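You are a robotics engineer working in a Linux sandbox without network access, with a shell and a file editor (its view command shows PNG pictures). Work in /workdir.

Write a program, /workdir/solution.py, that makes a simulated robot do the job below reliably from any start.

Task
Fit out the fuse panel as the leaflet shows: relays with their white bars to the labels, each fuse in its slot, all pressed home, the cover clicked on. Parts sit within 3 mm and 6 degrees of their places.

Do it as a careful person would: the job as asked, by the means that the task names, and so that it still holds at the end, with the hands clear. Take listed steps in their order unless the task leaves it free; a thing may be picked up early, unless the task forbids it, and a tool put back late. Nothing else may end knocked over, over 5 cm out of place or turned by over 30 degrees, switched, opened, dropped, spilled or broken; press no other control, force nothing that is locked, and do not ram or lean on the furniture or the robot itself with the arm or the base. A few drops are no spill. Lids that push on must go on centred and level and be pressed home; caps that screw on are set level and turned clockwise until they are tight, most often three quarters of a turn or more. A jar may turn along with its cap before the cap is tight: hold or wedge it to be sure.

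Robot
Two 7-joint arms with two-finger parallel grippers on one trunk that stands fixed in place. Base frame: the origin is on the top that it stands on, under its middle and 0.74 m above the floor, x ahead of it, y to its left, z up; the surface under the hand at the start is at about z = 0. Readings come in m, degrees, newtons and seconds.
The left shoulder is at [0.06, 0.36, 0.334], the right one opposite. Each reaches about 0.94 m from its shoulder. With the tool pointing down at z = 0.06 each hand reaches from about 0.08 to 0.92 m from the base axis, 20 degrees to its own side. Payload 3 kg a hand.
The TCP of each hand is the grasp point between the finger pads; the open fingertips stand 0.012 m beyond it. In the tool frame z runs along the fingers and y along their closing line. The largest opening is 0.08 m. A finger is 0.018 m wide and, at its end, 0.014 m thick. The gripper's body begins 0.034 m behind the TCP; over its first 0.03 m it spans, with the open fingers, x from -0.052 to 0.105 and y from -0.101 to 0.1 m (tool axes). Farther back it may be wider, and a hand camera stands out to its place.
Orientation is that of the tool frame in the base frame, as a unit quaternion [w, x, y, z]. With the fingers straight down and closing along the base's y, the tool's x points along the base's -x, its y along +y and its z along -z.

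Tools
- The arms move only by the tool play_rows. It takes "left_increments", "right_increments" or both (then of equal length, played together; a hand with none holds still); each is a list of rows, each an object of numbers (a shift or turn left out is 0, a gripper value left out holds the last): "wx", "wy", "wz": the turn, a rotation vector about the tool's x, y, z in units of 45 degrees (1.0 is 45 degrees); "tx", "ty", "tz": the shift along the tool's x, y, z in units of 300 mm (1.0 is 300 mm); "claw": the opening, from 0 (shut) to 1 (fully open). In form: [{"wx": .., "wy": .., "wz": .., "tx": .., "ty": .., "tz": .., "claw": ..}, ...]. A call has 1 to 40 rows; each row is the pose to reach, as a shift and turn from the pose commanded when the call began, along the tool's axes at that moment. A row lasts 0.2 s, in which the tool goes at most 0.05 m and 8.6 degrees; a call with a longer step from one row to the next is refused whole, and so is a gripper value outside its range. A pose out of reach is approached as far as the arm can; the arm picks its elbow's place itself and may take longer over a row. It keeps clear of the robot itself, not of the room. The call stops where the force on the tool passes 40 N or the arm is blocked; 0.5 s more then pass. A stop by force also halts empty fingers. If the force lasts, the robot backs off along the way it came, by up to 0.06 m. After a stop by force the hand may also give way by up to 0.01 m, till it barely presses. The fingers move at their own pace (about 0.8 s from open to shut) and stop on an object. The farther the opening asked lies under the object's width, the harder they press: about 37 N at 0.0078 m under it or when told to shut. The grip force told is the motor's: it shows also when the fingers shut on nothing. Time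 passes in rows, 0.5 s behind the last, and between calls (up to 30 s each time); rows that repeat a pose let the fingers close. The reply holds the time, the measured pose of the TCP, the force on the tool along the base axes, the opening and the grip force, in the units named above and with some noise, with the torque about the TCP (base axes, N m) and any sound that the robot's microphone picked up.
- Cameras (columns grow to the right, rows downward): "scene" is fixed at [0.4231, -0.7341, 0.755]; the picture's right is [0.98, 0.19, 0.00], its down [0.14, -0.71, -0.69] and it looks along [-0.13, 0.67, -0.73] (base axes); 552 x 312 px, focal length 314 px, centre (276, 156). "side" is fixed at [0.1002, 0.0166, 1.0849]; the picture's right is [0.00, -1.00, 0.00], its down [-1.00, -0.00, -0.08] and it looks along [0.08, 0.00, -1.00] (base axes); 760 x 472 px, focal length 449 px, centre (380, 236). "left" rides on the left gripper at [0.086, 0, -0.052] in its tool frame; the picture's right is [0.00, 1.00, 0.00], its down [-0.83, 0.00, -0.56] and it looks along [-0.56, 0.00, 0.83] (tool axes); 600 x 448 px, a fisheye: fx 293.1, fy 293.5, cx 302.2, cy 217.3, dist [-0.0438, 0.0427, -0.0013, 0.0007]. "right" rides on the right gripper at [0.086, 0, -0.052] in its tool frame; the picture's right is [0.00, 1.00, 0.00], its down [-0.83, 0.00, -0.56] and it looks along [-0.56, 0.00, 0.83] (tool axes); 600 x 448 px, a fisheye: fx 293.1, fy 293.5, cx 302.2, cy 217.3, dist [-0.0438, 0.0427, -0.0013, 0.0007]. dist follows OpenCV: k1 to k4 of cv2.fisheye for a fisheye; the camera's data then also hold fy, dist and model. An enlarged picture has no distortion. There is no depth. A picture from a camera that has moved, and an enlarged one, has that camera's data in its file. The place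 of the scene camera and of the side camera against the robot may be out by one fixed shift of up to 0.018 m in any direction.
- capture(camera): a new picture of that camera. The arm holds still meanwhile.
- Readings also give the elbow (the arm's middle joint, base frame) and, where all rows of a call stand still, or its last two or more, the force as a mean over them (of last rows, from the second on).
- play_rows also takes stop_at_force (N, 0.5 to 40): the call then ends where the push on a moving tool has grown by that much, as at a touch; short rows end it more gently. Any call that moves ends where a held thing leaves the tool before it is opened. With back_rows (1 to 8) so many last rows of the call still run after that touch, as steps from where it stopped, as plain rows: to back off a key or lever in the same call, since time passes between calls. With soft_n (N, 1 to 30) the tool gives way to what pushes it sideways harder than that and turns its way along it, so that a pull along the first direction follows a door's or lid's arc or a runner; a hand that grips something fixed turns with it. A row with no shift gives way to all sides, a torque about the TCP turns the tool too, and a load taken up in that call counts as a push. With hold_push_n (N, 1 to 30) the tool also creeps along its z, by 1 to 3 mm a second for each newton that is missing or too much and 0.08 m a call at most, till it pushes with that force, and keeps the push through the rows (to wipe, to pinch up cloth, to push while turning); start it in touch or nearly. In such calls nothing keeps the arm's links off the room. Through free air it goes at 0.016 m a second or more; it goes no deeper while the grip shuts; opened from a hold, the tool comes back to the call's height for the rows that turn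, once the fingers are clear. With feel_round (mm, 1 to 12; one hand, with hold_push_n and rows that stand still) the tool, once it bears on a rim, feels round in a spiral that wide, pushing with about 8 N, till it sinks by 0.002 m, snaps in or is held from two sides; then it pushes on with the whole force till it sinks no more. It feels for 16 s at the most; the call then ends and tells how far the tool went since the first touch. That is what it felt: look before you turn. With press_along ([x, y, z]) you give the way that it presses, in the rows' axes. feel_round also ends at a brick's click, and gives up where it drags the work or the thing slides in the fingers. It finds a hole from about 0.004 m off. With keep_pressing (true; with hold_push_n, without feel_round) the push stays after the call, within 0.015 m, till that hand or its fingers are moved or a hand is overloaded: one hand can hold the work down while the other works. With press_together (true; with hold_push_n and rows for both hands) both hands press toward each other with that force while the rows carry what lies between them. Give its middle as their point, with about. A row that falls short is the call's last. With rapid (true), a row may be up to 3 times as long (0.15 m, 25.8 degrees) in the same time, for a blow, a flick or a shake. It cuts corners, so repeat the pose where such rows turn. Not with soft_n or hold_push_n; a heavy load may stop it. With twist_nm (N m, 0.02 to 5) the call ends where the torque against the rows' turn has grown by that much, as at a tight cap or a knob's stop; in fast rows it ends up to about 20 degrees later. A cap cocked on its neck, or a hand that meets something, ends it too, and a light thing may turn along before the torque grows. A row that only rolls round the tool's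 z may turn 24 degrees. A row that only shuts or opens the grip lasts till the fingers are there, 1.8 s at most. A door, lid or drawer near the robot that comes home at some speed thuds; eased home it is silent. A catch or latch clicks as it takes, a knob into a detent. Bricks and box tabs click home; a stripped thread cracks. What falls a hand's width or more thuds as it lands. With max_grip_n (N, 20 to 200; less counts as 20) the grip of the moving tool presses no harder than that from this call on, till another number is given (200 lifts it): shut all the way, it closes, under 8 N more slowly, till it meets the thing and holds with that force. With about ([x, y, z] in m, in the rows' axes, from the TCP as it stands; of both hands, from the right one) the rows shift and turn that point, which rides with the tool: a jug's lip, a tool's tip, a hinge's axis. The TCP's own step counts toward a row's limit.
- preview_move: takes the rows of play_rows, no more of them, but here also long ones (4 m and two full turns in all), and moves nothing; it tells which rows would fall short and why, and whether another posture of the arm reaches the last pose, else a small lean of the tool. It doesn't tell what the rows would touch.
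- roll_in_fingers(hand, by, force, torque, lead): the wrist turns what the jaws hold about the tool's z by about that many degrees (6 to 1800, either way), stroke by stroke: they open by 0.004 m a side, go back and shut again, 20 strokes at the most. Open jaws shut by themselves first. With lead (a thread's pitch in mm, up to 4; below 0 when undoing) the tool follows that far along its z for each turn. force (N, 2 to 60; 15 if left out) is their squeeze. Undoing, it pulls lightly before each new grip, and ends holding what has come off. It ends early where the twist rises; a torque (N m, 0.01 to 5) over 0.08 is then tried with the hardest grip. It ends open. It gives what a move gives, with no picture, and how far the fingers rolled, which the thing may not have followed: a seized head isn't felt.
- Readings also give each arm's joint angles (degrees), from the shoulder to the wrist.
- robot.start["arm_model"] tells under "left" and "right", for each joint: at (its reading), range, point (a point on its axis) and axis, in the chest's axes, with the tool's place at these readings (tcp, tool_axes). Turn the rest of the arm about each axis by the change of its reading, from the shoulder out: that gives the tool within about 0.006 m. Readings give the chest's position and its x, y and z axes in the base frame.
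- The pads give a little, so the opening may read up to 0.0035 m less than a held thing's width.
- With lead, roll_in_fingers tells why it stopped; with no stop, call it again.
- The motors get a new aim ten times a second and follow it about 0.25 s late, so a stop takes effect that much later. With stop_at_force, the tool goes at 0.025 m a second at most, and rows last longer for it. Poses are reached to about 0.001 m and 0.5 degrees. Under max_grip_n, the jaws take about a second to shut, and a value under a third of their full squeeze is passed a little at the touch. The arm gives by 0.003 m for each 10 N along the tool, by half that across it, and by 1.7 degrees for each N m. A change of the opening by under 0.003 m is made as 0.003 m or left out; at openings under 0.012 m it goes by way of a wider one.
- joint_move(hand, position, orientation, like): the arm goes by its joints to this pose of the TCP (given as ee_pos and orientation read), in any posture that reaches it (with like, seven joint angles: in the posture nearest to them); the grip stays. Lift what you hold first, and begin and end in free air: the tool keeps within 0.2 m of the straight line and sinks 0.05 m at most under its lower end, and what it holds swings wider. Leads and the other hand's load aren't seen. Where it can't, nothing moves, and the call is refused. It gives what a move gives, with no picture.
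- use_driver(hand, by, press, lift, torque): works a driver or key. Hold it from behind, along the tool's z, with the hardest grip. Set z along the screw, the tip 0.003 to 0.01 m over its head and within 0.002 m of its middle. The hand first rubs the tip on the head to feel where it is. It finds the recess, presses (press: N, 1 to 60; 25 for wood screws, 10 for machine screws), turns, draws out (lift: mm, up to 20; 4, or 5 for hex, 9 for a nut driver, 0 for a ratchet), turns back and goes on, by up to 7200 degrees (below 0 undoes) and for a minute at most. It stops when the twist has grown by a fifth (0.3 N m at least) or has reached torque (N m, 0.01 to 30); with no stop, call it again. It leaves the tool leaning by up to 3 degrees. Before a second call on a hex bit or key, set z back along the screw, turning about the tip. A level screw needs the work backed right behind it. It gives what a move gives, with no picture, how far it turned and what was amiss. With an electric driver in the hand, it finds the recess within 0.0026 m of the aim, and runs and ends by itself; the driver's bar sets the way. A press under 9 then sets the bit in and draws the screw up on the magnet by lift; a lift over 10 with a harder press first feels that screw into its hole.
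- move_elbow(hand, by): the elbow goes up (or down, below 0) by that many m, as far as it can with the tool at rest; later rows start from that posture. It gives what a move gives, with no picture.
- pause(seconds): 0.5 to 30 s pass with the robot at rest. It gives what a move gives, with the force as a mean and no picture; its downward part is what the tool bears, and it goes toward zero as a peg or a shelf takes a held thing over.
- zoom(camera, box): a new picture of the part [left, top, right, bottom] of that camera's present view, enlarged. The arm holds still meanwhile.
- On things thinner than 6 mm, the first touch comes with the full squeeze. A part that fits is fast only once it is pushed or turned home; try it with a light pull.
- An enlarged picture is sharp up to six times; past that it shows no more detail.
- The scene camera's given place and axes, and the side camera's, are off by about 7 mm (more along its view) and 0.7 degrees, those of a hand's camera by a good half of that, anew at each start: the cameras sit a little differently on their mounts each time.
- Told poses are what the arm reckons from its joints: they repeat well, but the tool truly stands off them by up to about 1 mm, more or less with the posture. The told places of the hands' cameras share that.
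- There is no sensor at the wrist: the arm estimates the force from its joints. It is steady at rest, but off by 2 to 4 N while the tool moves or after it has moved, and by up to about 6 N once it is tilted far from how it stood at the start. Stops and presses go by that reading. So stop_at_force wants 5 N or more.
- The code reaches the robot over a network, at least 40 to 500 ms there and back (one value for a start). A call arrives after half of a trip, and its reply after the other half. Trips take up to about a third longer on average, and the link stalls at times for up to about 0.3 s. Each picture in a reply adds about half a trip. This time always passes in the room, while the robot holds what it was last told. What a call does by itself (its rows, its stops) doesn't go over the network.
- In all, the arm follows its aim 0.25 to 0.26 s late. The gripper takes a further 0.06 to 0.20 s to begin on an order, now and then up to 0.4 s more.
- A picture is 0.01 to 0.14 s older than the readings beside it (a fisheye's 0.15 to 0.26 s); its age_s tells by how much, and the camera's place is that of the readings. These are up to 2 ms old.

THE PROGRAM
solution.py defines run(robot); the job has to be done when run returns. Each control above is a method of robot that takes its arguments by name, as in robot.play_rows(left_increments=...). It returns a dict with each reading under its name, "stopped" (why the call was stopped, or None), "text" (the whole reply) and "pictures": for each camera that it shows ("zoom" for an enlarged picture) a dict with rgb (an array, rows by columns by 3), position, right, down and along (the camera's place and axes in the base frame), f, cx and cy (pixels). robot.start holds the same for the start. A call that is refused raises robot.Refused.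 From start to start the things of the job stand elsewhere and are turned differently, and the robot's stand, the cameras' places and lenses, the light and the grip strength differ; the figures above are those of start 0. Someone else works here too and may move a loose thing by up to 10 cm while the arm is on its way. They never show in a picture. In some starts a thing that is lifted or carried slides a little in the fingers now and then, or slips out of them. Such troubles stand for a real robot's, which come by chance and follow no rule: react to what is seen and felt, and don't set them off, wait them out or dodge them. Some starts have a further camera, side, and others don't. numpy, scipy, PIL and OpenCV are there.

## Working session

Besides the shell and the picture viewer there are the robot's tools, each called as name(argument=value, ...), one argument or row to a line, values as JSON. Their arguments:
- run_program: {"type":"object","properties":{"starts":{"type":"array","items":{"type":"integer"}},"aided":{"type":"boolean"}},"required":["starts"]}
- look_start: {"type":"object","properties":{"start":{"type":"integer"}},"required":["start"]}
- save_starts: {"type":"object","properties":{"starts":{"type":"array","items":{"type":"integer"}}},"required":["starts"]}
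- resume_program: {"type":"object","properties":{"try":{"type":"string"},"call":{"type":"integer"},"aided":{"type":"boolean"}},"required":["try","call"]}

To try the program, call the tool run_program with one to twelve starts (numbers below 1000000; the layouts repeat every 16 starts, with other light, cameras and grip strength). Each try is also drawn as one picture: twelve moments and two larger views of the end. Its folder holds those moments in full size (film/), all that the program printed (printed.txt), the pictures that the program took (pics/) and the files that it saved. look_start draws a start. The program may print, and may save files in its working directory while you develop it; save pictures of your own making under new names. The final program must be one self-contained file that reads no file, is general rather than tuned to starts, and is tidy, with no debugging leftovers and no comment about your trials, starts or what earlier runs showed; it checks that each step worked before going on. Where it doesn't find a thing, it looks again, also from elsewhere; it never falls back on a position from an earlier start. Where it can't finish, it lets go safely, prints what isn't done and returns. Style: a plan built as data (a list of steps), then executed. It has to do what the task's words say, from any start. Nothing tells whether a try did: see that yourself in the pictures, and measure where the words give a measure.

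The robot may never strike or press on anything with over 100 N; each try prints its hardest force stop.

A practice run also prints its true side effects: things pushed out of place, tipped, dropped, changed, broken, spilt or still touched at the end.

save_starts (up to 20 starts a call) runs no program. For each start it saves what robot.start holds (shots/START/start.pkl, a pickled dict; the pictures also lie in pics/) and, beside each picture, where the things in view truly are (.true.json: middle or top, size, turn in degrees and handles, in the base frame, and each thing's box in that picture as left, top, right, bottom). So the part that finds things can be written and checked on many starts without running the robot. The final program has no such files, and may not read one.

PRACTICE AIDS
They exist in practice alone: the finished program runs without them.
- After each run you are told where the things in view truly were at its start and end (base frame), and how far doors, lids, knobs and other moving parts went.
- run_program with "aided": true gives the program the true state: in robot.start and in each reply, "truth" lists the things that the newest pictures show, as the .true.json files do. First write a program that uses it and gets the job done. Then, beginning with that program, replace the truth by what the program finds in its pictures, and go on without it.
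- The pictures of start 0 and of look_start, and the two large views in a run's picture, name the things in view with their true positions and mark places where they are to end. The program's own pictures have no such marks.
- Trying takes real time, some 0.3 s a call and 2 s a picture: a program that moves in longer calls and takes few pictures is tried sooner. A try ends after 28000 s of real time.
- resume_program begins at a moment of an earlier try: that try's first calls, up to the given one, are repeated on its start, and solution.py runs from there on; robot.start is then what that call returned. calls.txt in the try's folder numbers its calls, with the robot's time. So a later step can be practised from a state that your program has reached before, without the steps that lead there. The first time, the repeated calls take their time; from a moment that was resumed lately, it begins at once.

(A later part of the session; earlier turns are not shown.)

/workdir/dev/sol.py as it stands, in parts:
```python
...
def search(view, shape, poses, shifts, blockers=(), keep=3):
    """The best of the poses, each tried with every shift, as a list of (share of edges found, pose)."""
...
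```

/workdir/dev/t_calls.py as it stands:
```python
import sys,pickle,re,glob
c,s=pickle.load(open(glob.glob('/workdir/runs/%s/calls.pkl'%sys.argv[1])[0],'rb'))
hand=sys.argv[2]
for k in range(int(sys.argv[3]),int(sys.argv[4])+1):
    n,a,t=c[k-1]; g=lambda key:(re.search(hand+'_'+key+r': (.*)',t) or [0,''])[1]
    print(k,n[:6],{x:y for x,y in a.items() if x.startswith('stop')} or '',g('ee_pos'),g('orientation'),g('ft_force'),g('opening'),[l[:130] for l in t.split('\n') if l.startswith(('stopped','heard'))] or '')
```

run_program(
  starts=[311,312,313,316,317,321,324,330,332,346,348,362],
)

```text
start 311: the program ran to its end; ended at 1196 s after 615 calls; force stops 0; side effects: none; picture: runs/042_start311/film.png
truly, at the start (base frame, m): blue fuse middle [0.426, -0.159, 0.004], turned 169.0 degrees; green fuse middle [0.503, 0.157, 0.004], turned -71.0 degrees; yellow fuse middle [0.185, 0.129, 0.004], turned 117.0 degrees; red fuse middle [0.176, -0.141, 0.004], turned 13.0 degrees; orange fuse middle [0.342, 0.254, 0.004], turned 173.0 degrees; yellow fuse middle [0.31, 0.194, 0.004], turned -7.0 degrees; blue fuse middle [0.224, -0.06, 0.004], turned -138.0 degrees; green fuse middle [0.467, -0.036, 0.004], turned 69.0 degrees; grey relay middle [0.492, 0.048, 0.014], turned 100.0 degrees; grey relay middle [0.572, 0.137, 0.014], turned 45.0 degrees; brown relay middle [0.088, 0.089, 0.014], turned -44.0 degrees; clear fuse panel cover middle [0.306, -0.491, 0.03], turned -93.0 degrees; fuse panel leaflet middle [0.64, -0.147, 0.133], turned -88.0 degrees; wooden fuse holder middle [0.335, 0.08, 0.009], turned -90.0 degrees
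truly, at the end (base frame, m): blue fuse middle [0.288, -0.089, 0.038], turned -90.0 degrees; green fuse middle [0.288, -0.25, 0.038], turned -90.0 degrees; yellow fuse middle [0.288, -0.204, 0.038], turned -90.0 degrees; red fuse middle [0.288, -0.159, 0.038], turned -90.0 degrees; orange fuse middle [0.288, -0.182, 0.038], turned -90.0 degrees; yellow fuse middle [0.288, -0.135, 0.039], turned -90.0 degrees; blue fuse middle [0.288, -0.227, 0.038], turned -90.0 degrees; green fuse middle [0.288, -0.113, 0.038], turned -90.0 degrees; grey relay middle [0.341, -0.17, 0.042], turned -90.0 degrees; grey relay middle [0.341, -0.11, 0.042], turned -90.0 degrees; brown relay middle [0.341, -0.23, 0.042], turned -90.0 degrees; clear fuse panel cover middle [0.31, -0.17, 0.055], turned 90.0 degrees; new paper filter middle [0.285, 0.8, 0.028], turned -90.0 degrees
The panel is fitted out and closed.
real 2115

start 312: the program ran to its end; ended at 1263 s after 694 calls; force stops 0; side effects: none; picture: runs/042_start312/film.png
truly, at the start (base frame, m): blue fuse middle [0.381, 0.427, 0.004], turned 76.0 degrees; green fuse middle [0.262, 0.155, 0.004], turned -30.0 degrees; yellow fuse middle [0.47, 0.252, 0.004], turned -94.0 degrees; red fuse middle [0.351, -0.158, 0.004], turned -97.0 degrees; orange fuse middle [0.448, 0.053, 0.004], turned -122.0 degrees; yellow fuse middle [0.16, 0.17, 0.004], turned -148.0 degrees; blue fuse middle [0.259, 0.427, 0.004], turned 69.0 degrees; green fuse middle [0.151, -0.024, 0.004], turned 106.0 degrees; grey relay middle [0.208, 0.066, 0.014], turned 86.0 degrees; grey relay middle [0.469, 0.195, 0.014], turned -19.0 degrees; brown relay middle [0.427, 0.124, 0.014], turned -165.0 degrees; clear fuse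 panel cover middle [0.179, -0.175, 0.03], turned -19.0 degrees; fuse panel leaflet middle [0.647, 0.106, 0.133], turned -86.0 degrees; green scrap tray middle [0.32, 0.575, 0.018], turned -90.0 degrees; dirty paper filter middle [0.415, 0.71, 0.028], turned -90.0 degrees; wooden fuse holder middle [0.335, 0.28, 0.009], turned -90.0 degrees
truly, at the end (base frame, m): blue fuse middle [0.288, -0.028, 0.039], turned 90.0 degrees; green fuse middle [0.288, 0.087, 0.039], turned -90.0 degrees; yellow fuse middle [0.288, 0.064, 0.038], turned -90.0 degrees; red fuse middle [0.288, 0.041, 0.039], turned -90.0 degrees; orange fuse middle [0.288, 0.018, 0.038], turned -90.0 degrees; yellow fuse middle [0.288, -0.005, 0.038], turned -90.0 degrees; blue fuse middle [0.288, 0.11, 0.038], turned -90.0 degrees; green fuse middle [0.288, -0.051, 0.04], turned -90.0 degrees; grey relay middle [0.341, 0.09, 0.042], turned -90.0 degrees; grey relay middle [0.341, 0.03, 0.042], turned -90.0 degrees; brown relay middle [0.341, -0.03, 0.042], turned -90.0 degrees; clear fuse panel cover middle [0.31, 0.03, 0.055], turned -90.0 degrees; red filter cover middle [0.28, 0.72, 0.052], turned -90.0 degrees; blue-band camshaft middle [0.276, -0.758, 0.031], turned -90.0 degrees; red-band camshaft middle [0.204, -0.758, 0.031], turned -90.0 degrees; wooden cam rest middle [0.24, -0.75, 0.016], turned -90.0 degrees
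fit the blue fuse: the blue fuse is not in the right hand
fit the red fuse: the red fuse is not in the right hand
The panel is fitted out and closed.
real 2197

start 313: the program ran to its end; ended at 1586 s after 746 calls; force stops 0; side effects: none; picture: runs/042_start313/film.png
truly, at the start (base frame, m): blue fuse middle [0.404, -0.074, 0.004], turned 87.0 degrees; green fuse middle [0.44, -0.148, 0.004], turned 75.0 degrees; yellow fuse middle [0.23, -0.076, 0.004], turned -174.0 degrees; red fuse middle [0.088, 0.151, 0.004], turned -143.0 degrees; orange fuse middle [0.171, 0.219, 0.004], turned 179.0 degrees; yellow fuse middle [0.204, 0.114, 0.004], turned 113.0 degrees; blue fuse middle [0.204, -0.014, 0.004], turned -120.0 degrees; green fuse middle [0.188, -0.236, 0.004], turned -126.0 degrees; grey relay middle [0.513, 0.08, 0.014], turned -97.0 degrees; grey relay middle [0.189, -0.18, 0.014], turned 142.0 degrees; brown relay middle [0.185, 0.048, 0.014], turned -101.0 degrees; clear fuse panel cover middle [0.334, -0.44, 0.03], turned 21.0 degrees; fuse panel leaflet middle [0.632, -0.192, 0.133], turned -83.0 degrees; wooden fuse holder middle [0.335, 0.08, 0.009], turned -90.0 degrees; green scrap tray middle [0.32, 0.375, 0.018], turned -90.0 degrees
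truly, at the end (base frame, m): blue fuse middle [0.288, -0.09, 0.038], turned -90.0 degrees; green fuse middle [0.288, -0.251, 0.038], turned -90.0 degrees; yellow fuse middle [0.288, -0.205, 0.039], turned -90.0 degrees; red fuse middle [0.288, -0.159, 0.038], turned -90.0 degrees; orange fuse middle [0.288, -0.181, 0.039], turned -90.0 degrees; yellow fuse middle [0.288, -0.135, 0.038], turned -90.0 degrees; blue fuse middle [0.288, -0.228, 0.038], turned -90.0 degrees; green fuse middle [0.288, -0.112, 0.039], turned 90.0 degrees; grey relay middle [0.341, -0.11, 0.042], turned -90.0 degrees; grey relay middle [0.341, -0.17, 0.042], turned -90.0 degrees; brown relay middle [0.341, -0.23, 0.043], turned -90.0 degrees; clear fuse panel cover middle [0.31, -0.17, 0.055], turned 90.0 degrees; new paper filter middle [0.285, 0.8, 0.028], turned -90.0 degrees
fit the grey relay: the grey relay is not in the left hand
fit the yellow fuse: the yellow fuse sits badly in the right hand
fit the green fuse: the green fuse is not in the left hand
The panel is fitted out and closed.
real 2622

start 316: the program ran to its end; ended at 1534 s after 749 calls; force stops 0; side effects: none; picture: runs/042_start316/film.png
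truly, at the start (base frame, m): blue fuse middle [0.284, 0.042, 0.004], turned -5.0 degrees; green fuse middle [0.181, -0.311, 0.004], turned -119.0 degrees; yellow fuse middle [0.45, 0.018, 0.004], turned 138.0 degrees; red fuse middle [0.349, 0.053, 0.004], turned -85.0 degrees; orange fuse middle [0.203, -0.025, 0.004], turned 164.0 degrees; yellow fuse middle [0.183, -0.404, 0.004], turned -30.0 degrees; blue fuse middle [0.195, -0.222, 0.004], turned 12.0 degrees; green fuse middle [0.373, -0.548, 0.004], turned -23.0 degrees; grey relay middle [0.472, -0.264, 0.014], turned -121.0 degrees; grey relay middle [0.482, -0.122, 0.014], turned 168.0 degrees; brown relay middle [0.471, -0.348, 0.014], turned -114.0 degrees; clear fuse panel cover middle [0.142, -0.559, 0.03], turned 151.0 degrees; fuse panel leaflet middle [0.649, -0.295, 0.133], turned -85.0 degrees; wooden fuse holder middle [0.335, -0.12, 0.009], turned -90.0 degrees
truly, at the end (base frame, m): blue fuse middle [0.288, -0.427, 0.038], turned -90.0 degrees; green fuse middle [0.288, -0.45, 0.039], turned -90.0 degrees; yellow fuse middle [0.288, -0.404, 0.039], turned -90.0 degrees; red fuse middle [0.288, -0.358, 0.038], turned -90.0 degrees; orange fuse middle [0.288, -0.381, 0.039], turned -90.0 degrees; yellow fuse middle [0.288, -0.335, 0.038], turned -90.0 degrees; blue fuse middle [0.288, -0.29, 0.038], turned -90.0 degrees; green fuse middle [0.288, -0.312, 0.038], turned -90.0 degrees; grey relay middle [0.341, -0.37, 0.042], turned -90.0 degrees; grey relay middle [0.341, -0.31, 0.042], turned -90.0 degrees; brown relay middle [0.341, -0.43, 0.042], turned -90.0 degrees; clear fuse panel cover middle [0.31, -0.37, 0.055], turned 90.0 degrees; yellow foam sleeve middle [0.275, 0.705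, 0.026], turned -90.0 degrees
fit the brown relay: no way for the right arm
fit the brown relay: no way for the right arm
fit the brown relay: no way for the left arm
The panel is fitted out and closed.
real 2774

start 317: the program ran to its end; ended at 1280 s after 679 calls; force stops 0; side effects: none; picture: runs/042_start317/film.png
truly, at the start (base frame, m): blue fuse middle [0.246, -0.032, 0.004], turned -178.0 degrees; green fuse middle [0.485, 0.2, 0.004], turned 17.0 degrees; yellow fuse middle [0.116, 0.193, 0.004], turned -163.0 degrees; red fuse middle [0.468, -0.023, 0.004], turned -51.0 degrees; orange fuse middle [0.189, 0.062, 0.004], turned -86.0 degrees; yellow fuse middle [0.117, 0.025, 0.004], turned -36.0 degrees; blue fuse middle [0.175, 0.129, 0.004], turned 76.0 degrees; green fuse middle [0.44, -0.09, 0.004], turned 95.0 degrees; grey relay middle [0.154, -0.172, 0.014], turned 163.0 degrees; grey relay middle [0.473, 0.052, 0.014], turned 98.0 degrees; brown relay middle [0.171, -0.082, 0.014], turned -106.0 degrees; clear fuse panel cover middle [0.307, -0.454, 0.03], turned 133.0 degrees; fuse panel leaflet middle [0.607, -0.051, 0.133], turned -91.0 degrees; wooden fuse holder middle [0.335, 0.08, 0.009], turned -90.0 degrees; green scrap tray middle [0.32, 0.375, 0.018], turned -90.0 degrees; dirty paper filter middle [0.415, 0.51, 0.028], turned -90.0 degrees
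truly, at the end (base frame, m): blue fuse middle [0.288, -0.089, 0.038], turned -90.0 degrees; green fuse middle [0.288, -0.251, 0.038], turned -90.0 degrees; yellow fuse middle [0.288, -0.135, 0.038], turned -90.0 degrees; red fuse middle [0.288, -0.158, 0.039], turned -90.0 degrees; orange fuse middle [0.288, -0.181, 0.038], turned -90.0 degrees; yellow fuse middle [0.288, -0.204, 0.038], turned -90.0 degrees; blue fuse middle [0.288, -0.227, 0.038], turned -90.0 degrees; green fuse middle [0.288, -0.113, 0.038], turned -90.0 degrees; grey relay middle [0.341, -0.17, 0.042], turned -90.0 degrees; grey relay middle [0.341, -0.11, 0.042], turned -90.0 degrees; brown relay middle [0.341, -0.23, 0.042], turned -90.0 degrees; clear fuse panel cover middle [0.31, -0.17, 0.055], turned -90.0 degrees; new paper filter middle [0.285, 0.8, 0.028], turned -90.0 degrees
fit the grey relay: the grey relay is not in the left hand
The panel is fitted out and closed.
real 2258

start 321: the program ran to its end; ended at 1350 s after 674 calls; force stops 0; side effects: none; picture: runs/042_start321/film.png
truly, at the start (base frame, m): blue fuse middle [0.479, 0.039, 0.004], turned -153.0 degrees; green fuse middle [0.301, 0.327, 0.004], turned 46.0 degrees; yellow fuse middle [0.385, 0.071, 0.004], turned -151.0 degrees; red fuse middle [0.402, 0.341, 0.004], turned -168.0 degrees; orange fuse middle [0.05, 0.192, 0.004], turned -7.0 degrees; yellow fuse middle [0.503, 0.148, 0.004], turned 20.0 degrees; blue fuse middle [0.402, 0.018, 0.004], turned 101.0 degrees; green fuse middle [0.498, 0.278, 0.004], turned 19.0 degrees; grey relay middle [0.429, -0.035, 0.014], turned 173.0 degrees; grey relay middle [0.423, -0.196, 0.014], turned -70.0 degrees; brown relay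 middle [0.097, 0.026, 0.014], turned 13.0 degrees; clear fuse panel cover middle [0.238, -0.318, 0.03], turned -52.0 degrees; fuse panel leaflet middle [0.644, 0.056, 0.133], turned -90.0 degrees; wooden fuse holder middle [0.335, 0.18, 0.009], turned -90.0 degrees; green scrap tray middle [0.32, 0.475, 0.018], turned -90.0 degrees; dirty paper filter middle [0.415, 0.61, 0.028], turned -90.0 degrees
truly, at the end (base frame, m): blue fuse middle [0.288, -0.128, 0.038], turned -90.0 degrees; green fuse middle [0.288, -0.151, 0.038], turned -90.0 degrees; yellow fuse middle [0.288, -0.035, 0.039], turned -90.0 degrees; red fuse middle [0.288, -0.059, 0.038], turned -90.0 degrees; orange fuse middle [0.288, -0.082, 0.038], turned -90.0 degrees; yellow fuse middle [0.288, -0.104, 0.038], turned -90.0 degrees; blue fuse middle [0.288, 0.011, 0.038], turned -90.0 degrees; green fuse middle [0.288, -0.013, 0.038], turned -90.0 degrees; grey relay middle [0.341, -0.01, 0.042], turned -90.0 degrees; grey relay middle [0.341, -0.07, 0.042], turned -91.0 degrees; brown relay middle [0.341, -0.13, 0.042], turned -90.0 degrees; clear fuse panel cover middle [0.31, -0.07, 0.055], turned 90.0 degrees; red filter cover middle [0.28, 0.62, 0.052], turned -90.0 degrees; blue-band camshaft middle [0.276, -0.858, 0.031], turned -90.0 degrees; red-band camshaft middle [0.204, -0.858, 0.031], turned -90.0 degrees
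fit the brown relay: the brown relay is not in the left hand
The panel is fitted out and closed.
real 2447

start 324: the program ran to its end; ended at 1498 s after 700 calls; force stops 0; side effects: none; picture: runs/042_start324/film.png
truly, at the start (base frame, m): blue fuse middle [0.254, 0.208, 0.004], turned -148.0 degrees; green fuse middle [0.514, 0.164, 0.004], turned -112.0 degrees; yellow fuse middle [0.407, 0.203, 0.004], turned -2.0 degrees; red fuse middle [0.143, -0.078, 0.004], turned 41.0 degrees; orange fuse middle [0.327, 0.228, 0.004], turned -27.0 degrees; yellow fuse middle [0.079, -0.093, 0.004], turned -111.0 degrees; blue fuse middle [0.127, 0.065, 0.004], turned 33.0 degrees; green fuse middle [0.511, -0.041, 0.004], turned -82.0 degrees; grey relay middle [0.178, -0.235, 0.014], turned -24.0 degrees; grey relay middle [0.423, -0.039, 0.014], turned -77.0 degrees; brown relay middle [0.464, -0.115, 0.014], turned 5.0 degrees; clear fuse panel cover middle [0.351, -0.53, 0.03], turned -140.0 degrees; fuse panel leaflet middle [0.649, -0.167, 0.133], turned -92.0 degrees; wooden fuse holder middle [0.335, 0.08, 0.009], turned -90.0 degrees; green scrap tray middle [0.32, 0.375, 0.018], turned -90.0 degrees; dirty paper filter middle [0.415, 0.51, 0.028], turned -90.0 degrees
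truly, at the end (base frame, m): blue fuse middle [0.288, -0.089, 0.039], turned -90.0 degrees; green fuse middle [0.288, -0.251, 0.039], turned -90.0 degrees; yellow fuse middle [0.288, -0.135, 0.039], turned 90.0 degrees; red fuse middle [0.288, -0.158, 0.039], turned -90.0 degrees; orange fuse middle [0.288, -0.182, 0.038], turned -90.0 degrees; yellow fuse middle [0.288, -0.204, 0.039], turned -90.0 degrees; blue fuse middle [0.288, -0.227, 0.038], turned 90.0 degrees; green fuse middle [0.288, -0.113, 0.038], turned -90.0 degrees; grey relay middle [0.341, -0.11, 0.042], turned -90.0 degrees; grey relay middle [0.341, -0.17, 0.042], turned -90.0 degrees; brown relay middle [0.341, -0.23, 0.042], turned -90.0 degrees; clear fuse panel cover middle [0.31, -0.17, 0.055], turned -90.0 degrees; new paper filter middle [0.285, 0.8, 0.028], turned -90.0 degrees
fit the blue fuse: the blue fuse is not in the right hand
fit the red fuse: the red fuse is not in the right hand
fit the yellow fuse: the yellow fuse is not in the right hand
The panel is fitted out and closed.
real 2402

start 330: the program ran to its end; ended at 1651 s after 868 calls; force stops 0; side effects: none; picture: runs/042_start330/film.png
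truly, at the start (base frame, m): blue fuse middle [0.105, -0.169, 0.004], turned 81.0 degrees; green fuse middle [0.347, 0.116, 0.004], turned -177.0 degrees; yellow fuse middle [0.182, -0.187, 0.004], turned 128.0 degrees; red fuse middle [0.092, 0.102, 0.004], turned -156.0 degrees; orange fuse middle [0.525, 0.091, 0.004], turned 114.0 degrees; yellow fuse middle [0.43, -0.171, 0.004], turned -34.0 degrees; blue fuse middle [0.141, -0.107, 0.004], turned -57.0 degrees; green fuse middle [0.451, -0.328, 0.004], turned 5.0 degrees; grey relay middle [0.08, -0.226, 0.014], turned -41.0 degrees; grey relay middle [0.449, 0.0, 0.014], turned 107.0 degrees; brown relay middle [0.399, 0.013, 0.014], turned -96.0 degrees; clear fuse panel cover middle [0.203, -0.605, 0.03], turned -58.0 degrees; fuse panel leaflet middle [0.605, -0.194, 0.133], turned -96.0 degrees; wooden fuse holder middle [0.285, -0.02, 0.009], turned -90.0 degrees
truly, at the end (base frame, m): blue fuse middle [0.238, -0.328, 0.038], turned 90.0 degrees; green fuse middle [0.238, -0.213, 0.038], turned -90.0 degrees; yellow fuse middle [0.238, -0.236, 0.039], turned -90.0 degrees; red fuse middle [0.238, -0.258, 0.038], turned -90.0 degrees; orange fuse middle [0.238, -0.282, 0.038], turned 90.0 degrees; yellow fuse middle [0.238, -0.305, 0.038], turned 90.0 degrees; blue fuse middle [0.238, -0.19, 0.038], turned -90.0 degrees; green fuse middle [0.238, -0.35, 0.039], turned 90.0 degrees; grey relay middle [0.291, -0.21, 0.042], turned -90.0 degrees; grey relay middle [0.291, -0.27, 0.042], turned -90.0 degrees; brown relay middle [0.291, -0.33, 0.042], turned -90.0 degrees; clear fuse panel cover middle [0.26, -0.27, 0.055], turned 90.0 degrees; new paper filter middle [0.235, 0.7, 0.028], turned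 -90.0 degrees; yellow foam sleeve middle [0.225, 0.805, 0.026], turned -90.0 degrees
fit the yellow fuse: the yellow fuse has slid too far in the left hand
fit the yellow fuse: the yellow fuse isn't seen where it was left
The panel is fitted out and closed.
real 2815

start 332: the program ran to its end; ended at 1438 s after 803 calls; force stops 1, the hardest at 40 N; side effects: none; picture: runs/042_start332/film.png
truly, at the start (base frame, m): blue fuse middle [0.284, 0.042, 0.004], turned -5.0 degrees; green fuse middle [0.181, -0.311, 0.004], turned -119.0 degrees; yellow fuse middle [0.45, 0.018, 0.004], turned 138.0 degrees; red fuse middle [0.349, 0.053, 0.004], turned -85.0 degrees; orange fuse middle [0.203, -0.025, 0.004], turned 164.0 degrees; yellow fuse middle [0.183, -0.404, 0.004], turned -30.0 degrees; blue fuse middle [0.195, -0.222, 0.004], turned 12.0 degrees; green fuse middle [0.373, -0.548, 0.004], turned -23.0 degrees; grey relay middle [0.472, -0.264, 0.014], turned -121.0 degrees; grey relay middle [0.482, -0.122, 0.014], turned 168.0 degrees; brown relay middle [0.471, -0.348, 0.014], turned -114.0 degrees; clear fuse panel cover middle [0.142, -0.559, 0.03], turned 151.0 degrees; fuse panel leaflet middle [0.649, -0.295, 0.133], turned -85.0 degrees; wooden fuse holder middle [0.335, -0.12, 0.009], turned -90.0 degrees; green scrap tray middle [0.32, 0.175, 0.018], turned -90.0 degrees; dirty paper filter middle [0.415, 0.31, 0.028], turned -90.0 degrees
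truly, at the end (base frame, m): blue fuse middle [0.288, -0.427, 0.038], turned -90.0 degrees; green fuse middle [0.288, -0.451, 0.038], turned 90.0 degrees; yellow fuse middle [0.288, -0.404, 0.038], turned -90.0 degrees; red fuse middle [0.288, -0.358, 0.038], turned -90.0 degrees; orange fuse middle [0.288, -0.382, 0.038], turned -90.0 degrees; yellow fuse middle [0.288, -0.336, 0.038], turned -90.0 degrees; blue fuse middle [0.288, -0.29, 0.038], turned -90.0 degrees; green fuse middle [0.288, -0.312, 0.038], turned -90.0 degrees; grey relay middle [0.341, -0.37, 0.042], turned -90.0 degrees; grey relay middle [0.341, -0.31, 0.042], turned -90.0 degrees; brown relay middle [0.341, -0.43, 0.042], turned -90.0 degrees; clear fuse panel cover middle [0.31, -0.37, 0.055], turned 90.0 degrees; yellow foam sleeve middle [0.275, 0.705, 0.026], turned -90.0 degrees
fit the brown relay: no way for the right arm
fit the brown relay: no way for the right arm
fit the brown relay: no way for the right arm
fit the brown relay: no way for the right arm
fit the brown relay: no way for the left arm
fit the yellow fuse: the yellow fuse isn't seen where it was left
The panel is fitted out and closed.
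real 2777

start 346: the program ran to its end; ended at 1720 s after 881 calls; force stops 0; side effects: none; picture: runs/042_start346/film.png
truly, at the start (base frame, m): blue fuse middle [0.105, -0.169, 0.004], turned 81.0 degrees; green fuse middle [0.347, 0.116, 0.004], turned -177.0 degrees; yellow fuse middle [0.182, -0.187, 0.004], turned 128.0 degrees; red fuse middle [0.092, 0.102, 0.004], turned -156.0 degrees; orange fuse middle [0.525, 0.091, 0.004], turned 114.0 degrees; yellow fuse middle [0.43, -0.171, 0.004], turned -34.0 degrees; blue fuse middle [0.141, -0.107, 0.004], turned -57.0 degrees; green fuse middle [0.451, -0.328, 0.004], turned 5.0 degrees; grey relay middle [0.08, -0.226, 0.014], turned -41.0 degrees; grey relay middle [0.449, 0.0, 0.014], turned 107.0 degrees; brown relay middle [0.399, 0.013, 0.014], turned -96.0 degrees; clear fuse panel cover middle [0.203, -0.605, 0.03], turned -58.0 degrees; fuse panel leaflet middle [0.605, -0.194, 0.133], turned -96.0 degrees; wooden fuse holder middle [0.285, -0.02, 0.009], turned -90.0 degrees
truly, at the end (base frame, m): blue fuse middle [0.238, -0.327, 0.038], turned 90.0 degrees; green fuse middle [0.238, -0.213, 0.038], turned -90.0 degrees; yellow fuse middle [0.238, -0.236, 0.038], turned -90.0 degrees; red fuse middle [0.238, -0.259, 0.038], turned -90.0 degrees; orange fuse middle [0.238, -0.282, 0.038], turned 90.0 degrees; yellow fuse middle [0.238, -0.305, 0.038], turned 90.0 degrees; blue fuse middle [0.238, -0.19, 0.039], turned -90.0 degrees; green fuse middle [0.238, -0.35, 0.038], turned 90.0 degrees; grey relay middle [0.291, -0.21, 0.043], turned -90.0 degrees; grey relay middle [0.291, -0.27, 0.043], turned -90.0 degrees; brown relay middle [0.291, -0.33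, 0.043], turned -90.0 degrees; clear fuse panel cover middle [0.26, -0.27, 0.055], turned 90.0 degrees; new paper filter middle [0.235, 0.7, 0.028], turned -90.0 degrees; yellow foam sleeve middle [0.225, 0.805, 0.026], turned -90.0 degrees
fit the yellow fuse: the yellow fuse has slid too far in the left hand
The panel is fitted out and closed.
real 2794

start 348: the program ran to its end; ended at 1862 s after 845 calls; force stops 0; side effects: none; picture: runs/042_start348/film.png
truly, at the start (base frame, m): blue fuse middle [0.284, 0.042, 0.004], turned -5.0 degrees; green fuse middle [0.181, -0.311, 0.004], turned -119.0 degrees; yellow fuse middle [0.45, 0.018, 0.004], turned 138.0 degrees; red fuse middle [0.349, 0.053, 0.004], turned -85.0 degrees; orange fuse middle [0.203, -0.025, 0.004], turned 164.0 degrees; yellow fuse middle [0.183, -0.404, 0.004], turned -30.0 degrees; blue fuse middle [0.195, -0.222, 0.004], turned 12.0 degrees; green fuse middle [0.373, -0.548, 0.004], turned -23.0 degrees; grey relay middle [0.472, -0.264, 0.014], turned -121.0 degrees; grey relay middle [0.482, -0.122, 0.014], turned 168.0 degrees; brown relay middle [0.471, -0.348, 0.014], turned -114.0 degrees; clear fuse panel cover middle [0.142, -0.559, 0.03], turned 151.0 degrees; fuse panel leaflet middle [0.649, -0.295, 0.133], turned -85.0 degrees; wooden fuse holder middle [0.335, -0.12, 0.009], turned -90.0 degrees; green scrap tray middle [0.32, 0.175, 0.018], turned -90.0 degrees; dirty paper filter middle [0.415, 0.31, 0.028], turned -90.0 degrees
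truly, at the end (base frame, m): blue fuse middle [0.288, -0.427, 0.038], turned -90.0 degrees; green fuse middle [0.288, -0.313, 0.039], turned -90.0 degrees; yellow fuse middle [0.288, -0.404, 0.038], turned -90.0 degrees; red fuse middle [0.288, -0.358, 0.039], turned -90.0 degrees; orange fuse middle [0.288, -0.381, 0.038], turned -90.0 degrees; yellow fuse middle [0.288, -0.335, 0.039], turned -90.0 degrees; blue fuse middle [0.288, -0.289, 0.039], turned -90.0 degrees; green fuse middle [0.288, -0.451, 0.039], turned -90.0 degrees; grey relay middle [0.341, -0.37, 0.042], turned -91.0 degrees; grey relay middle [0.341, -0.31, 0.043], turned -90.0 degrees; brown relay middle [0.341, -0.43, 0.042], turned -91.0 degrees; clear fuse panel cover middle [0.31, -0.37, 0.055], turned -90.0 degrees; yellow foam sleeve middle [0.275, 0.705, 0.026], turned -90.0 degrees
fit the brown relay: no way for the right arm
fit the brown relay: no way for the right arm
fit the brown relay: no way for the right arm
fit the brown relay: no way for the right arm
fit the brown relay: no way for the left arm
fit the brown relay: the brown relay is not in the left hand
fit the yellow fuse: the yellow fuse isn't seen where it was left
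fit the yellow fuse: the yellow fuse isn't seen where it was left
The panel is fitted out and closed.
real 3312

start 362: the program ran to its end; ended at 2021 s after 909 calls; force stops 0; side effects: none; picture: runs/042_start362/film.png
truly, at the start (base frame, m): blue fuse middle [0.105, -0.169, 0.004], turned 81.0 degrees; green fuse middle [0.347, 0.116, 0.004], turned -177.0 degrees; yellow fuse middle [0.182, -0.187, 0.004], turned 128.0 degrees; red fuse middle [0.092, 0.102, 0.004], turned -156.0 degrees; orange fuse middle [0.525, 0.091, 0.004], turned 114.0 degrees; yellow fuse middle [0.43, -0.171, 0.004], turned -34.0 degrees; blue fuse middle [0.141, -0.107, 0.004], turned -57.0 degrees; green fuse middle [0.451, -0.328, 0.004], turned 5.0 degrees; grey relay middle [0.08, -0.226, 0.014], turned -41.0 degrees; grey relay middle [0.449, 0.0, 0.014], turned 107.0 degrees; brown relay middle [0.399, 0.013, 0.014], turned -96.0 degrees; clear fuse panel cover middle [0.203, -0.605, 0.03], turned -58.0 degrees; fuse panel leaflet middle [0.605, -0.194, 0.133], turned -96.0 degrees
truly, at the end (base frame, m): blue fuse middle [0.238, -0.327, 0.038], turned 90.0 degrees; green fuse middle [0.238, -0.213, 0.038], turned 90.0 degrees; yellow fuse middle [0.238, -0.304, 0.038], turned -90.0 degrees; red fuse middle [0.238, -0.258, 0.038], turned -90.0 degrees; orange fuse middle [0.238, -0.281, 0.038], turned 90.0 degrees; yellow fuse middle [0.238, -0.235, 0.038], turned -90.0 degrees; blue fuse middle [0.238, -0.189, 0.038], turned -90.0 degrees; green fuse middle [0.238, -0.351, 0.038], turned 90.0 degrees; grey relay middle [0.291, -0.21, 0.042], turned -90.0 degrees; grey relay middle [0.291, -0.27, 0.042], turned -90.0 degrees;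 brown relay middle [0.291, -0.33, 0.042], turned -90.0 degrees; clear fuse panel cover middle [0.26, -0.27, 0.055], turned 90.0 degrees; new paper filter middle [0.235, 0.7, 0.028], turned -90.0 degrees; yellow foam sleeve middle [0.225, 0.805, 0.026], turned -90.0 degrees
fit the brown relay: the brown relay is not in the left hand
fit the green fuse: the green fuse is not in the right hand
fit the green fuse: the green fuse is not in the right hand
fit the green fuse: the green fuse isn't seen in its slot
fit the green fuse: the green fuse isn't seen where it was left
The panel is fitted out and closed.
real 3128
```

```bash
cd /workdir; echo 332; grep -nE 'force|blocked' runs/042_start332/log.txt | cut -c1-260; grep -B6 -A4 -E 'stopped.*(40|passed|blocked)' runs/042_start332/log.txt | grep -v refused | cut -c1-220 | head -30; echo 312; sed -n '/step fit the green fuse/,/step fit the blue/p' runs/042_start312/log.txt | head -22 | cut -c1-150
```

```text
332
286:1162.0 c534   play_rows stopped in row 5 (right hand): the force on the tool passed its limit at 40 N (the readings are from after the stop); the commanded pose is now the measured one
1113.0 c522 drag ([3.60 -0.10 -3.60], [0.01 -0.05 -0.00])
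1115.0 c524 #85 identify (((0.11, f), (0.11, f)), (0.143, -0.516, 0.015), 145, 145, None)
1115.0 c524 trouble fit the yellow fuse: the yellow fuse isn't seen where it was left
1119.3 c527 #86 identify (((0.91, f)), (0.138, -0.476, 0.005), 165, 165, yellow)
1119.3 c527 restage (the DRA yellow fuse, right, 4.945, [-0.05 -0.08 0.00], 8.908, 0)
1157.0 c531 #87 hover (0.9257, [1.13 0.27 1.04 0.30 -0.05 0.23])
1162.0 c534   play_rows stopped in row 5 (right hand): the force on the tool passed its limit at 40 N (the readings are from after the stop); the commanded pose is now the measured one
1162.0 c534 felt ([3.90 0.00 -2.20], 0.0001077, 0.00464)
1163.6 c535 drag ([4.00 1.20 3.40], -0.0001923)
1168.9 c536 drag ([3.70 2.40 5.90], [-0.04 -0.08 -0.00])
1170.9 c538 #88 identify (((0.88, f)), (0.101, -0.539, 0.004), 177, 177, yellow)
312
 408.2 c175 step fit the green fuse
 408.2 c175 restage (the green fuse, left, 1.975, 0.4647)
 416.1 c179 #38 hover (0.8728, [0.13 0.17 -0.32 -0.09 -0.01 0.04])
 422.4 c182 picked (left, 0.028)
 434.0 c190 #39 identify (((0.92, f)), (0.345, 0.28, 0.022), 157, 157, green)
 434.0 c190 direct (the green fuse, right, 0.799, 0.1103)
 446.8 c196 #40 hover (0.8905, [-0.72 0.01 -0.73 -0.50 -0.07 -0.10])
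 452.8 c199 picked (right, 0.0283)
 460.6 c203 #41 in_hand ((0.8807), [0.06 4.43 -0.22 -2.19 0.41 0.08])
 467.3 c208 #42 taker ((0.912), [-0.63 -2.08 -2.64 1.31 0.03 0.17])
 471.4 c210 took (0.0283, [1.60 0.90 1.30], [-2.00 -5.20 -0.80])
 486.5 c218 #43 in_hand ((0.8664), [-0.50 0.09 -0.75 -0.50 -0.07 -0.06])
 486.5 c219 #44 panel (0.9643, [-0.50 -0.27 0.16 0.07 0.08 -0.04])
 491.6 c221 entry ([-0.19 -0.07], 0.003743, [0.10 1.60 3.70], None)
 494.3 c222   play_rows heard: snap
 494.3 c222 push ([1.40 -0.50 16.50], 0.0004573, 1, None)
 499.0 c227 #45 in_slot (0.9033, [-0.53 0.99 2.90 0.22 -0.05 -0.07])
 499.0 c227 step fit the blue fuse
1023.0 c532 step fit the green fuse
1023.0 c532 restage (the green fuse, right, 2.576, 2.363)
1035.3 c539 #90 hover (0.7156, [1.51 0.14 -0.15 0.00 -0.33 -0.06])
1041.4 c542 picked (right, 0.028)
```

```bash
cd /workdir; for s in 330 346; do echo == $s; grep -B14 -A14 'slid too far' runs/042_start$s/log.txt | grep -v refused | cut -c1-170; done; echo == 362;  grep -B12 -A14 "isn't seen in its slot" runs/042_start362/log.txt | grep -v refused | cut -c1-170
```

```text
== 330
 831.2 c403 step fit the yellow fuse
 831.2 c403 restage (the yellow fuse, left, 1.017, 0.4034)
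 836.6 c407 #60 hover (0.7026, [0.19 0.24 -0.53 0.00 0.24 0.09])
 842.8 c410 picked (left, 0.0282)
 853.8 c417 #61 identify (((0.89, f)), (0.295, -0.021, 0.022), 157, 157, yellow)
 853.8 c417 direct (the yellow fuse, right, 1.257, 0.6103)
 867.9 c425 #62 hover (0.8625, [-0.34 -0.16 -2.55 0.33 0.50 -0.19])
 873.4 c428 picked (right, 0.0278)
 885.1 c435 #63 in_hand ((0.897), [-0.66 0.95 2.19 0.21 -0.20 -0.22])
 893.9 c440 #64 taker ((0.9444), [1.23 -2.29 -4.64 -0.26 0.43 0.44])
 897.8 c442 took (0.008, [0.20 2.60 2.50], [0.10 2.10 0.40])
 914.6 c451 #65 in_hand ((0.7743, 0.812), [0.97 -0.03 1.80 0.35 -2.05 0.24])
 918.1 c453 trouble fit the yellow fuse: the yellow fuse has slid too far in the left hand
 930.3 c461 #66 identify (((0.28, f), (0.36, f), (0.42, f), (0.34, f), (0.52, f), (0.4, f)), (0.295, -0.044, 0.035), 104, 104, yellow)
 930.3 c461 trouble fit the yellow fuse: the yellow fuse isn't seen where it was left
 949.9 c468 #67 identify (((0.26, f), (0.84, f)), (0.294, -0.046, 0.032), 78, 78, None)
 958.6 c470 #68 identify (((0.36, f), (0.86, f)), (0.293, -0.046, 0.032), 176, 176, yellow)
 958.6 c470 restage (the yellow fuse, right, 0.1358, 0.02695)
 965.0 c473 #69 hover (0.9574, [0.11 0.06 0.50 0.38 0.07 0.19])
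 971.1 c476 picked (right, 0.0282)
 989.6 c485 #70 identify (((0.94, f)), (0.229, -0.02, 0.022), 137, 137, yellow)
 989.6 c485 direct (the yellow fuse, right, 1.4, 0.6125)
 998.7 c490 #71 hover (0.9119, [0.20 0.10 -0.47 -0.36 -0.14 -0.13])
1004.3 c493 picked (right, 0.0282)
1011.2 c498 #72 in_hand ((0.9152), [-0.18 1.52 0.71 -0.29 0.01 -0.51])
1019.7 c503 #73 taker ((0.9407), [0.29 -1.56 -4.07 -0.28 -0.70 0.37])
1023.7 c505 took (0.008, [1.30 4.40 1.10], [0.00 1.70 2.20])
== 346
 862.3 c409 restage (the yellow fuse, left, 0.945, 0.3534)
 867.5 c413 #66 hover (0.6905, [0.70 0.17 -0.54 -0.23 0.16 -0.03])
 874.4 c416 picked (left, 0.0283)
 886.6 c423 #67 identify (((0.88, f)), (0.298, -0.02, 0.022), 157, 157, yellow)
 886.6 c423 direct (the yellow fuse, right, 1.256, 0.6103)
 900.9 c430 #68 hover (0.8178, [-0.71 0.22 1.25 -0.31 0.28 -0.21])
 907.0 c433 picked (right, 0.0279)
 920.4 c441 #69 in_hand ((0.8607), [0.61 1.31 1.04 0.60 0.25 -0.40])
 929.8 c446 #70 taker ((0.8817), [2.77 -0.98 -4.34 0.01 -1.39 -0.17])
 934.1 c448 took (0.0079, [0.50 -0.60 4.10], [-0.50 -2.00 -2.90])
 951.2 c457 #71 in_hand ((0.9022), [-1.34 -0.45 3.07 -0.46 -0.54 -0.11])
 954.4 c459 trouble fit the yellow fuse: the yellow fuse has slid too far in the left hand
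 967.3 c467 #72 identify (((0.35, f), (0.46, f), (0.9, f)), (0.297, -0.043, 0.032), 96, 96, yellow)
 967.3 c467 restage (the yellow fuse, left, 0.168, 0.02695)
 974.4 c470 #73 hover (0.8191, [-0.31 -0.14 1.07 0.36 0.02 -0.02])
 981.1 c473 picked (left, 0.0283)
 997.1 c482 #74 identify (((0.89, f)), (0.23, -0.019, 0.023), 157, 157, yellow)
 997.1 c482 direct (the yellow fuse, right, 1.334, 0.6103)
1014.1 c490 #75 hover (0.821, [-1.07 0.39 1.29 -0.31 0.23 -0.20])
1020.1 c493 picked (right, 0.0279)
1028.1 c498 #76 in_hand ((0.8504), [0.70 1.30 0.74 0.38 0.52 0.21])
1039.5 c504 #77 taker ((0.8832), [-0.24 -0.37 -1.02 -0.40 -0.08 -0.44])
1043.7 c506 took (0.0079, [-0.80 -1.00 4.20], [1.40 -2.70 -4.20])
1058.1 c514 #78 in_hand ((0.8215), [2.90 -0.55 -0.21 -0.11 -0.10 0.03])
1058.1 c515 #79 panel (0.9649, [-0.38 -0.10 0.35 -0.18 0.29 0.06])
== 362
 873.0 c345 #55 in_hand ((0.731, 0.7591), [3.43 -1.20 -4.06 -0.18 -0.51 -0.98])
 873.0 c346 #56 panel (0.9623, [-0.26 0.15 -0.25 -0.12 0.14 0.04])
 880.2 c348 entry ([-0.17 -0.11], 0.002638, [0.90 2.10 7.80], None)
 892.9 c355 wedge (0.008, [0.20 6.00 21.70], 0.002462)
 900.1 c360 #57 in_slot (0.3537, [-0.46 2.64 2.01 -0.03 -0.01 0.18])
 900.1 c360 trouble fit the green fuse: the green fuse isn't seen in its slot
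 900.1 c361 #58 in_slot (0.3229, [-0.44 2.56 2.11 -0.15 -0.01 0.04])
 913.5 c366 #59 in_slot (0.2222, [-0.28 -2.16 -2.08 0.03 0.03 -0.04])
 913.5 c368 #60 identify (((0.89, f)), (0.241, -0.327, 0.037), 127, 127, green)
 913.5 c368 restage (the DRA green fuse, left, 1.389, [-0.04 0.14 0.00], 5.064, 0)
 963.8 c375 #61 hover (0.847, [-0.79 0.08 0.38 0.04 -0.07 0.30])
 971.0 c378 felt ([0.50 0.80 1.30], 0.001593, 0.006109)
 973.0 c379 drag ([0.10 0.40 5.30], 0.001593)
 981.2 c380 drag ([0.10 -0.20 -0.40], [-0.04 0.14 -0.00])
 983.5 c382 #62 identify (((0, f), (0.31, f), (0.68, f), (0.58, f), (0.3, f), (0.38, f)), (0.197, -0.187, 0.005), 36, 183, None)
 983.5 c382 trouble fit the green fuse: the green fuse isn't seen where it was left
 983.5 c384 #63 identify (((0.83, f)), (0.219, -0.254, 0.037), 169, 169, green)
 983.5 c384 restage (the green fuse, left, 0.907, 0.7358)
1005.1 c388 #64 hover (0.7655, [0.74 0.09 -0.95 -0.09 0.48 0.10])
1012.0 c391 picked (left, 0.0282)
```

```bash
cd /workdir; for d in runs/040_start298 runs/042_start330 runs/042_start346 runs/042_start362; do echo == $d; python3 - $d <<'E'
import sys,re
L=open(sys.argv[1]+'/log.txt').read().split('\n')
for k,l in enumerate(L):
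    m=re.search(r'took \(([\d.]+)',l)
    if m and float(m[1])<0.012:
        out=[re.sub(r'^.*?c\d+ ','',x) for x in L[k-2:k] if re.search('in_hand|taker',x)]
        for x in L[k+1:k+25]:
            if re.search('in_hand|entry|wedge|in_slot|pressed|trouble',x): out.append(re.sub(r'^.*?c\d+ ','',x))
            if re.search(' step |trouble',x): break
        print(' | '.join(re.sub(r'(\[[-\d. ]+\]|\(|\))',lambda m:' '.join(m[0].strip('[]').split()[:3]).join('[]') if m[0][0]=='[' else '',o)[:70] for o in out))
E
done; python3 dev/t_calls.py 042_start332 right 530 536
```

```text
== runs/040_start298
#49 in_hand 0.8495, [-0.56 1.07 0.44] | #50 taker 0.9435, [1.04 -1.11 -3.08] | #51 in_hand 0.821, [2.27 0.61 -0.52] | entry [-0.30 0.10], 0.003825, [-1.10 1.80 2.80], None | wedge 0.004, [-2.30 1.80 4.30], -0.001325 | #53 in_slot 0.8403, [1.01 0.16 6.05] | pressed 0.0005, 1
#55 in_hand 0.8993, [-0.68 1.08 1.63] | #56 taker 0.9264, [1.65 -0.83 -2.82] | #57 in_hand 0.7789, 0.7966, [2.44 0.78 0.03] | entry [-0.17 -0.15], 0.002999, [-2.90 2.00 4.40], None | wedge 0.005, [-3.30 5.10 9.60], -0.0002993 | #59 in_slot 0.8253, [1.02 -0.71 6.73] | pressed 0.0007, 1
#63 in_hand 0.9199, [-0.75 1.01 1.70] | #64 taker 0.9159, [1.69 -0.63 -2.58] | #65 in_hand 0.7392, 0.8849, [0.01 0.74 1.71] | entry [-0.09 0.09], 0.002724, [-0.40 2.20 5.70], None | wedge 0.003, [-1.90 3.30 5.70], -0.0007243 | #67 in_slot 0.9386, [0.17 -0.46 6.53] | pressed 0.0006, 1
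#69 in_hand 0.8861, [-0.36 0.74 2.14] | #70 taker 0.9216, [1.59 -0.45 -1.85] | #71 in_hand 0.8573, [0.35 0.68 0.56] | entry [0.09 -0.01], 0.003674, [-2.60 1.20 5.10], None | wedge 0.002, [-3.60 3.70 6.00], -0.0002739 | #73 in_slot 0.8995, [0.71 -0.11 7.63] | pressed 0.0006, 1
== runs/042_start330
#49 in_hand 0.8289, [-0.10 3.19 -0.02] | #50 taker 0.9434, [0.23 -1.27 -3.60] | #51 in_hand 0.8824, [1.83 0.36 0.77] | entry [0.19 0.06], 0.003881, [-1.50 3.20 6.70], None | wedge 0.002, [-2.50 4.50 5.60], -0.001081 | #53 in_slot 0.794, [-1.53 0.56 4.48] | pressed 0.0011, 1
#55 in_hand 0.8839, [0.03 1.50 2.69] | #56 taker 0.9361, [0.75 -2.38 -5.17] | #57 in_hand 0.7625, 0.7625, [1.82 0.15 1.04] | entry [0.28 0.20], 0.002615, [-2.70 6.00 7.70], None | wedge 0.004, [-3.10 2.80 5.90], -0.001515 | #59 in_slot 0.8715, [-0.17 -0.60 7.23] | pressed 0.0012, 1
#63 in_hand 0.897, [-0.66 0.95 2.19] | #64 taker 0.9444, [1.23 -2.29 -4.64] | #65 in_hand 0.7743, 0.812, [0.97 -0.03 1.80] | trouble fit the yellow fuse: the yellow fuse has slid too far in the l
#72 in_hand 0.9152, [-0.18 1.52 0.71] | #73 taker 0.9407, [0.29 -1.56 -4.07] | #74 in_hand 0.8013, [1.93 -0.06 0.89] | entry [-0.20 0.49], 0.00351, [-1.60 3.20 6.10], None | wedge 0.008, [-4.20 12.50 21.10], 0.00109 | #76 in_slot 0.8773, [-1.75 -0.91 7.30] | pressed 0.001, 1
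#78 in_hand 0.9137, [-0.52 1.21 2.85] | #79 taker 0.9459, [0.28 -1.41 -3.86] | #80 in_hand 0, 0.8413, [0.51 0.19 -5.65] | entry [0.35 -0.43], 0.003149, [0.90 0.70 6.70], None | wedge 0.003, [0.00 2.90 8.70], -0.0004493 | #82 in_slot 0.8878, [0.45 -0.22 7.50] | pressed 0.0011, 1
== runs/042_start346
#55 in_hand 0.8265, [0.70 1.40 0.81] | #56 taker 0.9268, [-2.25 -0.79 -0.52] | #57 in_hand 0.8503, [3.15 -0.60 -1.18] | entry [-0.07 0.59], 0.004093, [0.30 1.30 3.40], None | wedge 0.002, [0.30 0.20 4.00], -0.0003934 | #59 in_slot 0.8967, [-0.65 -0.25 7.21] | pressed 0.0012, 1
#61 in_hand 0.8864, [0.26 1.48 -0.09] | #62 taker 0.9141, [-0.96 -0.58 -0.11] | #63 in_hand 0.7707, 0.8729, [2.59 -0.31 -1.28] | entry [-0.16 -0.11], 0.003309, [-2.80 3.40 6.30], None | wedge 0.004, [-2.30 2.20 5.60], -0.001309 | #65 in_slot 0.9223, [-0.35 -0.57 6.62] | pressed 0.001, 1
#69 in_hand 0.8607, [0.61 1.31 1.04] | #70 taker 0.8817, [2.77 -0.98 -4.34] | #71 in_hand 0.9022, [-1.34 -0.45 3.07] | trouble fit the yellow fuse: the yellow fuse has slid too far in the l
#76 in_hand 0.8504, [0.70 1.30 0.74] | #77 taker 0.8832, [-0.24 -0.37 -1.02] | #78 in_hand 0.8215, [2.90 -0.55 -0.21] | entry [0.15 0.11], 0.003175, [-1.10 2.30 3.90], None | wedge 0.003, [-4.00 2.00 6.50], -0.0004745 | #80 in_slot 0.8153, [-1.01 -0.47 7.17] | pressed 0.0011, 1
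#82 in_hand 0.9043, [0.14 1.45 0.82] | #83 taker 0.9134, [-2.10 -0.61 0.17] | #84 in_hand 0.8049, [4.22 -0.35 -1.36] | entry [0.12 -0.61], 0.0007407, [-0.90 1.60 7.80], None | #86 in_hand 0.8833, [-1.80 0.32 0.79] | entry [0.22 0.41], 0.002756, [-0.70 3.20 4.50], None | wedge 0.004, [-0.90 0.80 7.90], -0.0005556 | #88 in_slot 0.9017, [-0.88 -0.47 5.82] | pressed 0.0008, 1
== runs/042_start362
#53 in_hand 0.8839, [0.63 0.87 0.88] | #54 taker 0.9291, [-0.62 -0.60 -1.60] | #55 in_hand 0.731, 0.7591, [3.43 -1.20 -4.06] | entry [-0.17 -0.11], 0.002638, [0.90 2.10 7.80], None | wedge 0.008, [0.20 6.00 21.70], 0.002462 | #57 in_slot 0.3537, [-0.46 2.64 2.01] | trouble fit the green fuse: the green fuse isn't seen in its slot
#67 in_hand 0.8883, [0.30 0.74 2.09] | #68 taker 0.9287, [-1.72 -0.78 -0.46] | #69 in_hand 0.8185, [3.62 -0.65 -3.36] | entry [0.22 0.13], 0.003732, [-4.20 4.40 5.10], None | wedge 0.002, [-4.90 3.40 4.80], -0.0001322 | #71 in_slot 0.8489, [-0.09 -0.01 6.59] | pressed 0.0014, 1
#73 in_hand 0.8768, [0.33 1.35 1.31] | #74 taker 0.9089, [-1.72 -0.73 -0.82] | #75 in_hand 0.7841, 0.7764, [3.49 -0.62 -3.15] | entry [-0.77 -0.32], 0.003414, [-1.40 3.80 5.80], None | wedge 0.003, [-2.40 4.10 5.70], -0.001014 | #77 in_slot 0.8754, [-0.57 -0.00 6.16] | pressed 0.0015, 1
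#81 in_hand 0.9114, [0.31 0.78 2.09] | #82 taker 0.9303, [-1.37 -0.94 -0.61] | #83 in_hand 0.7707, 0.7728, [3.95 -0.91 -3.50] | entry [-0.18 -0.02], 0.001053, [0.40 3.80 8.00], None | #85 in_hand 0.8032, [-2.42 0.47 1.69] | entry [-0.21 -0.17], 0.003017, [0.50 2.40 5.80], None | wedge 0.003, [0.70 2.20 7.10], -1.744e-05 | #87 in_slot 0.8406, [-1.04 0.13 5.47] | pressed 0.0013, 1
#89 in_hand 0.9076, [0.15 1.04 1.29] | #90 taker 0.8915, [-1.85 -1.12 -0.51] | #91 in_hand 0.8801, [2.95 -0.53 -4.24] | entry [-0.33 0.29], 0.003498, [-2.80 3.50 5.90], None | wedge 0.005, [-2.40 1.10 7.60], -0.001398 | #93 in_slot 0.9036, [-0.37 -0.27 5.97] | pressed 0.0014, 1
530 play_r  [0.1629, -0.5449, 0.088] [-0.33, 0.526, 0.749, 0.23] [3.0, 1.7, -3.0] 0.0 
531 zoom      
532 play_r  [0.1461, -0.4979, 0.0477] [-0.331, 0.525, 0.749, 0.231] [2.0, -0.7, -2.7] 0.0 
533 play_r {'stop_at_force': 7} [0.1382, -0.4774, 0.0276] [-0.331, 0.525, 0.749, 0.231] [3.6, 0.3, -3.9] 0.0 
534 play_r {'stop_at_force': 7} [0.1389, -0.4778, 0.0238] [-0.33, 0.526, 0.749, 0.231] [3.9, 0.0, -2.2] 0.0 ['stopped in row 5 (right hand): the force on the tool passed its limit at 40 N (the readings are from after the stop); the commande']
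535 play_r  [0.1389, -0.4783, 0.0235] [-0.33, 0.526, 0.749, 0.232] [4.0, 1.2, 3.4] 0.0 
536 play_r {'stop_at_force': 21} [0.0936, -0.5554, 0.0234] [-0.33, 0.524, 0.749, 0.233] [3.7, 2.4, 5.9] 0.0 
```

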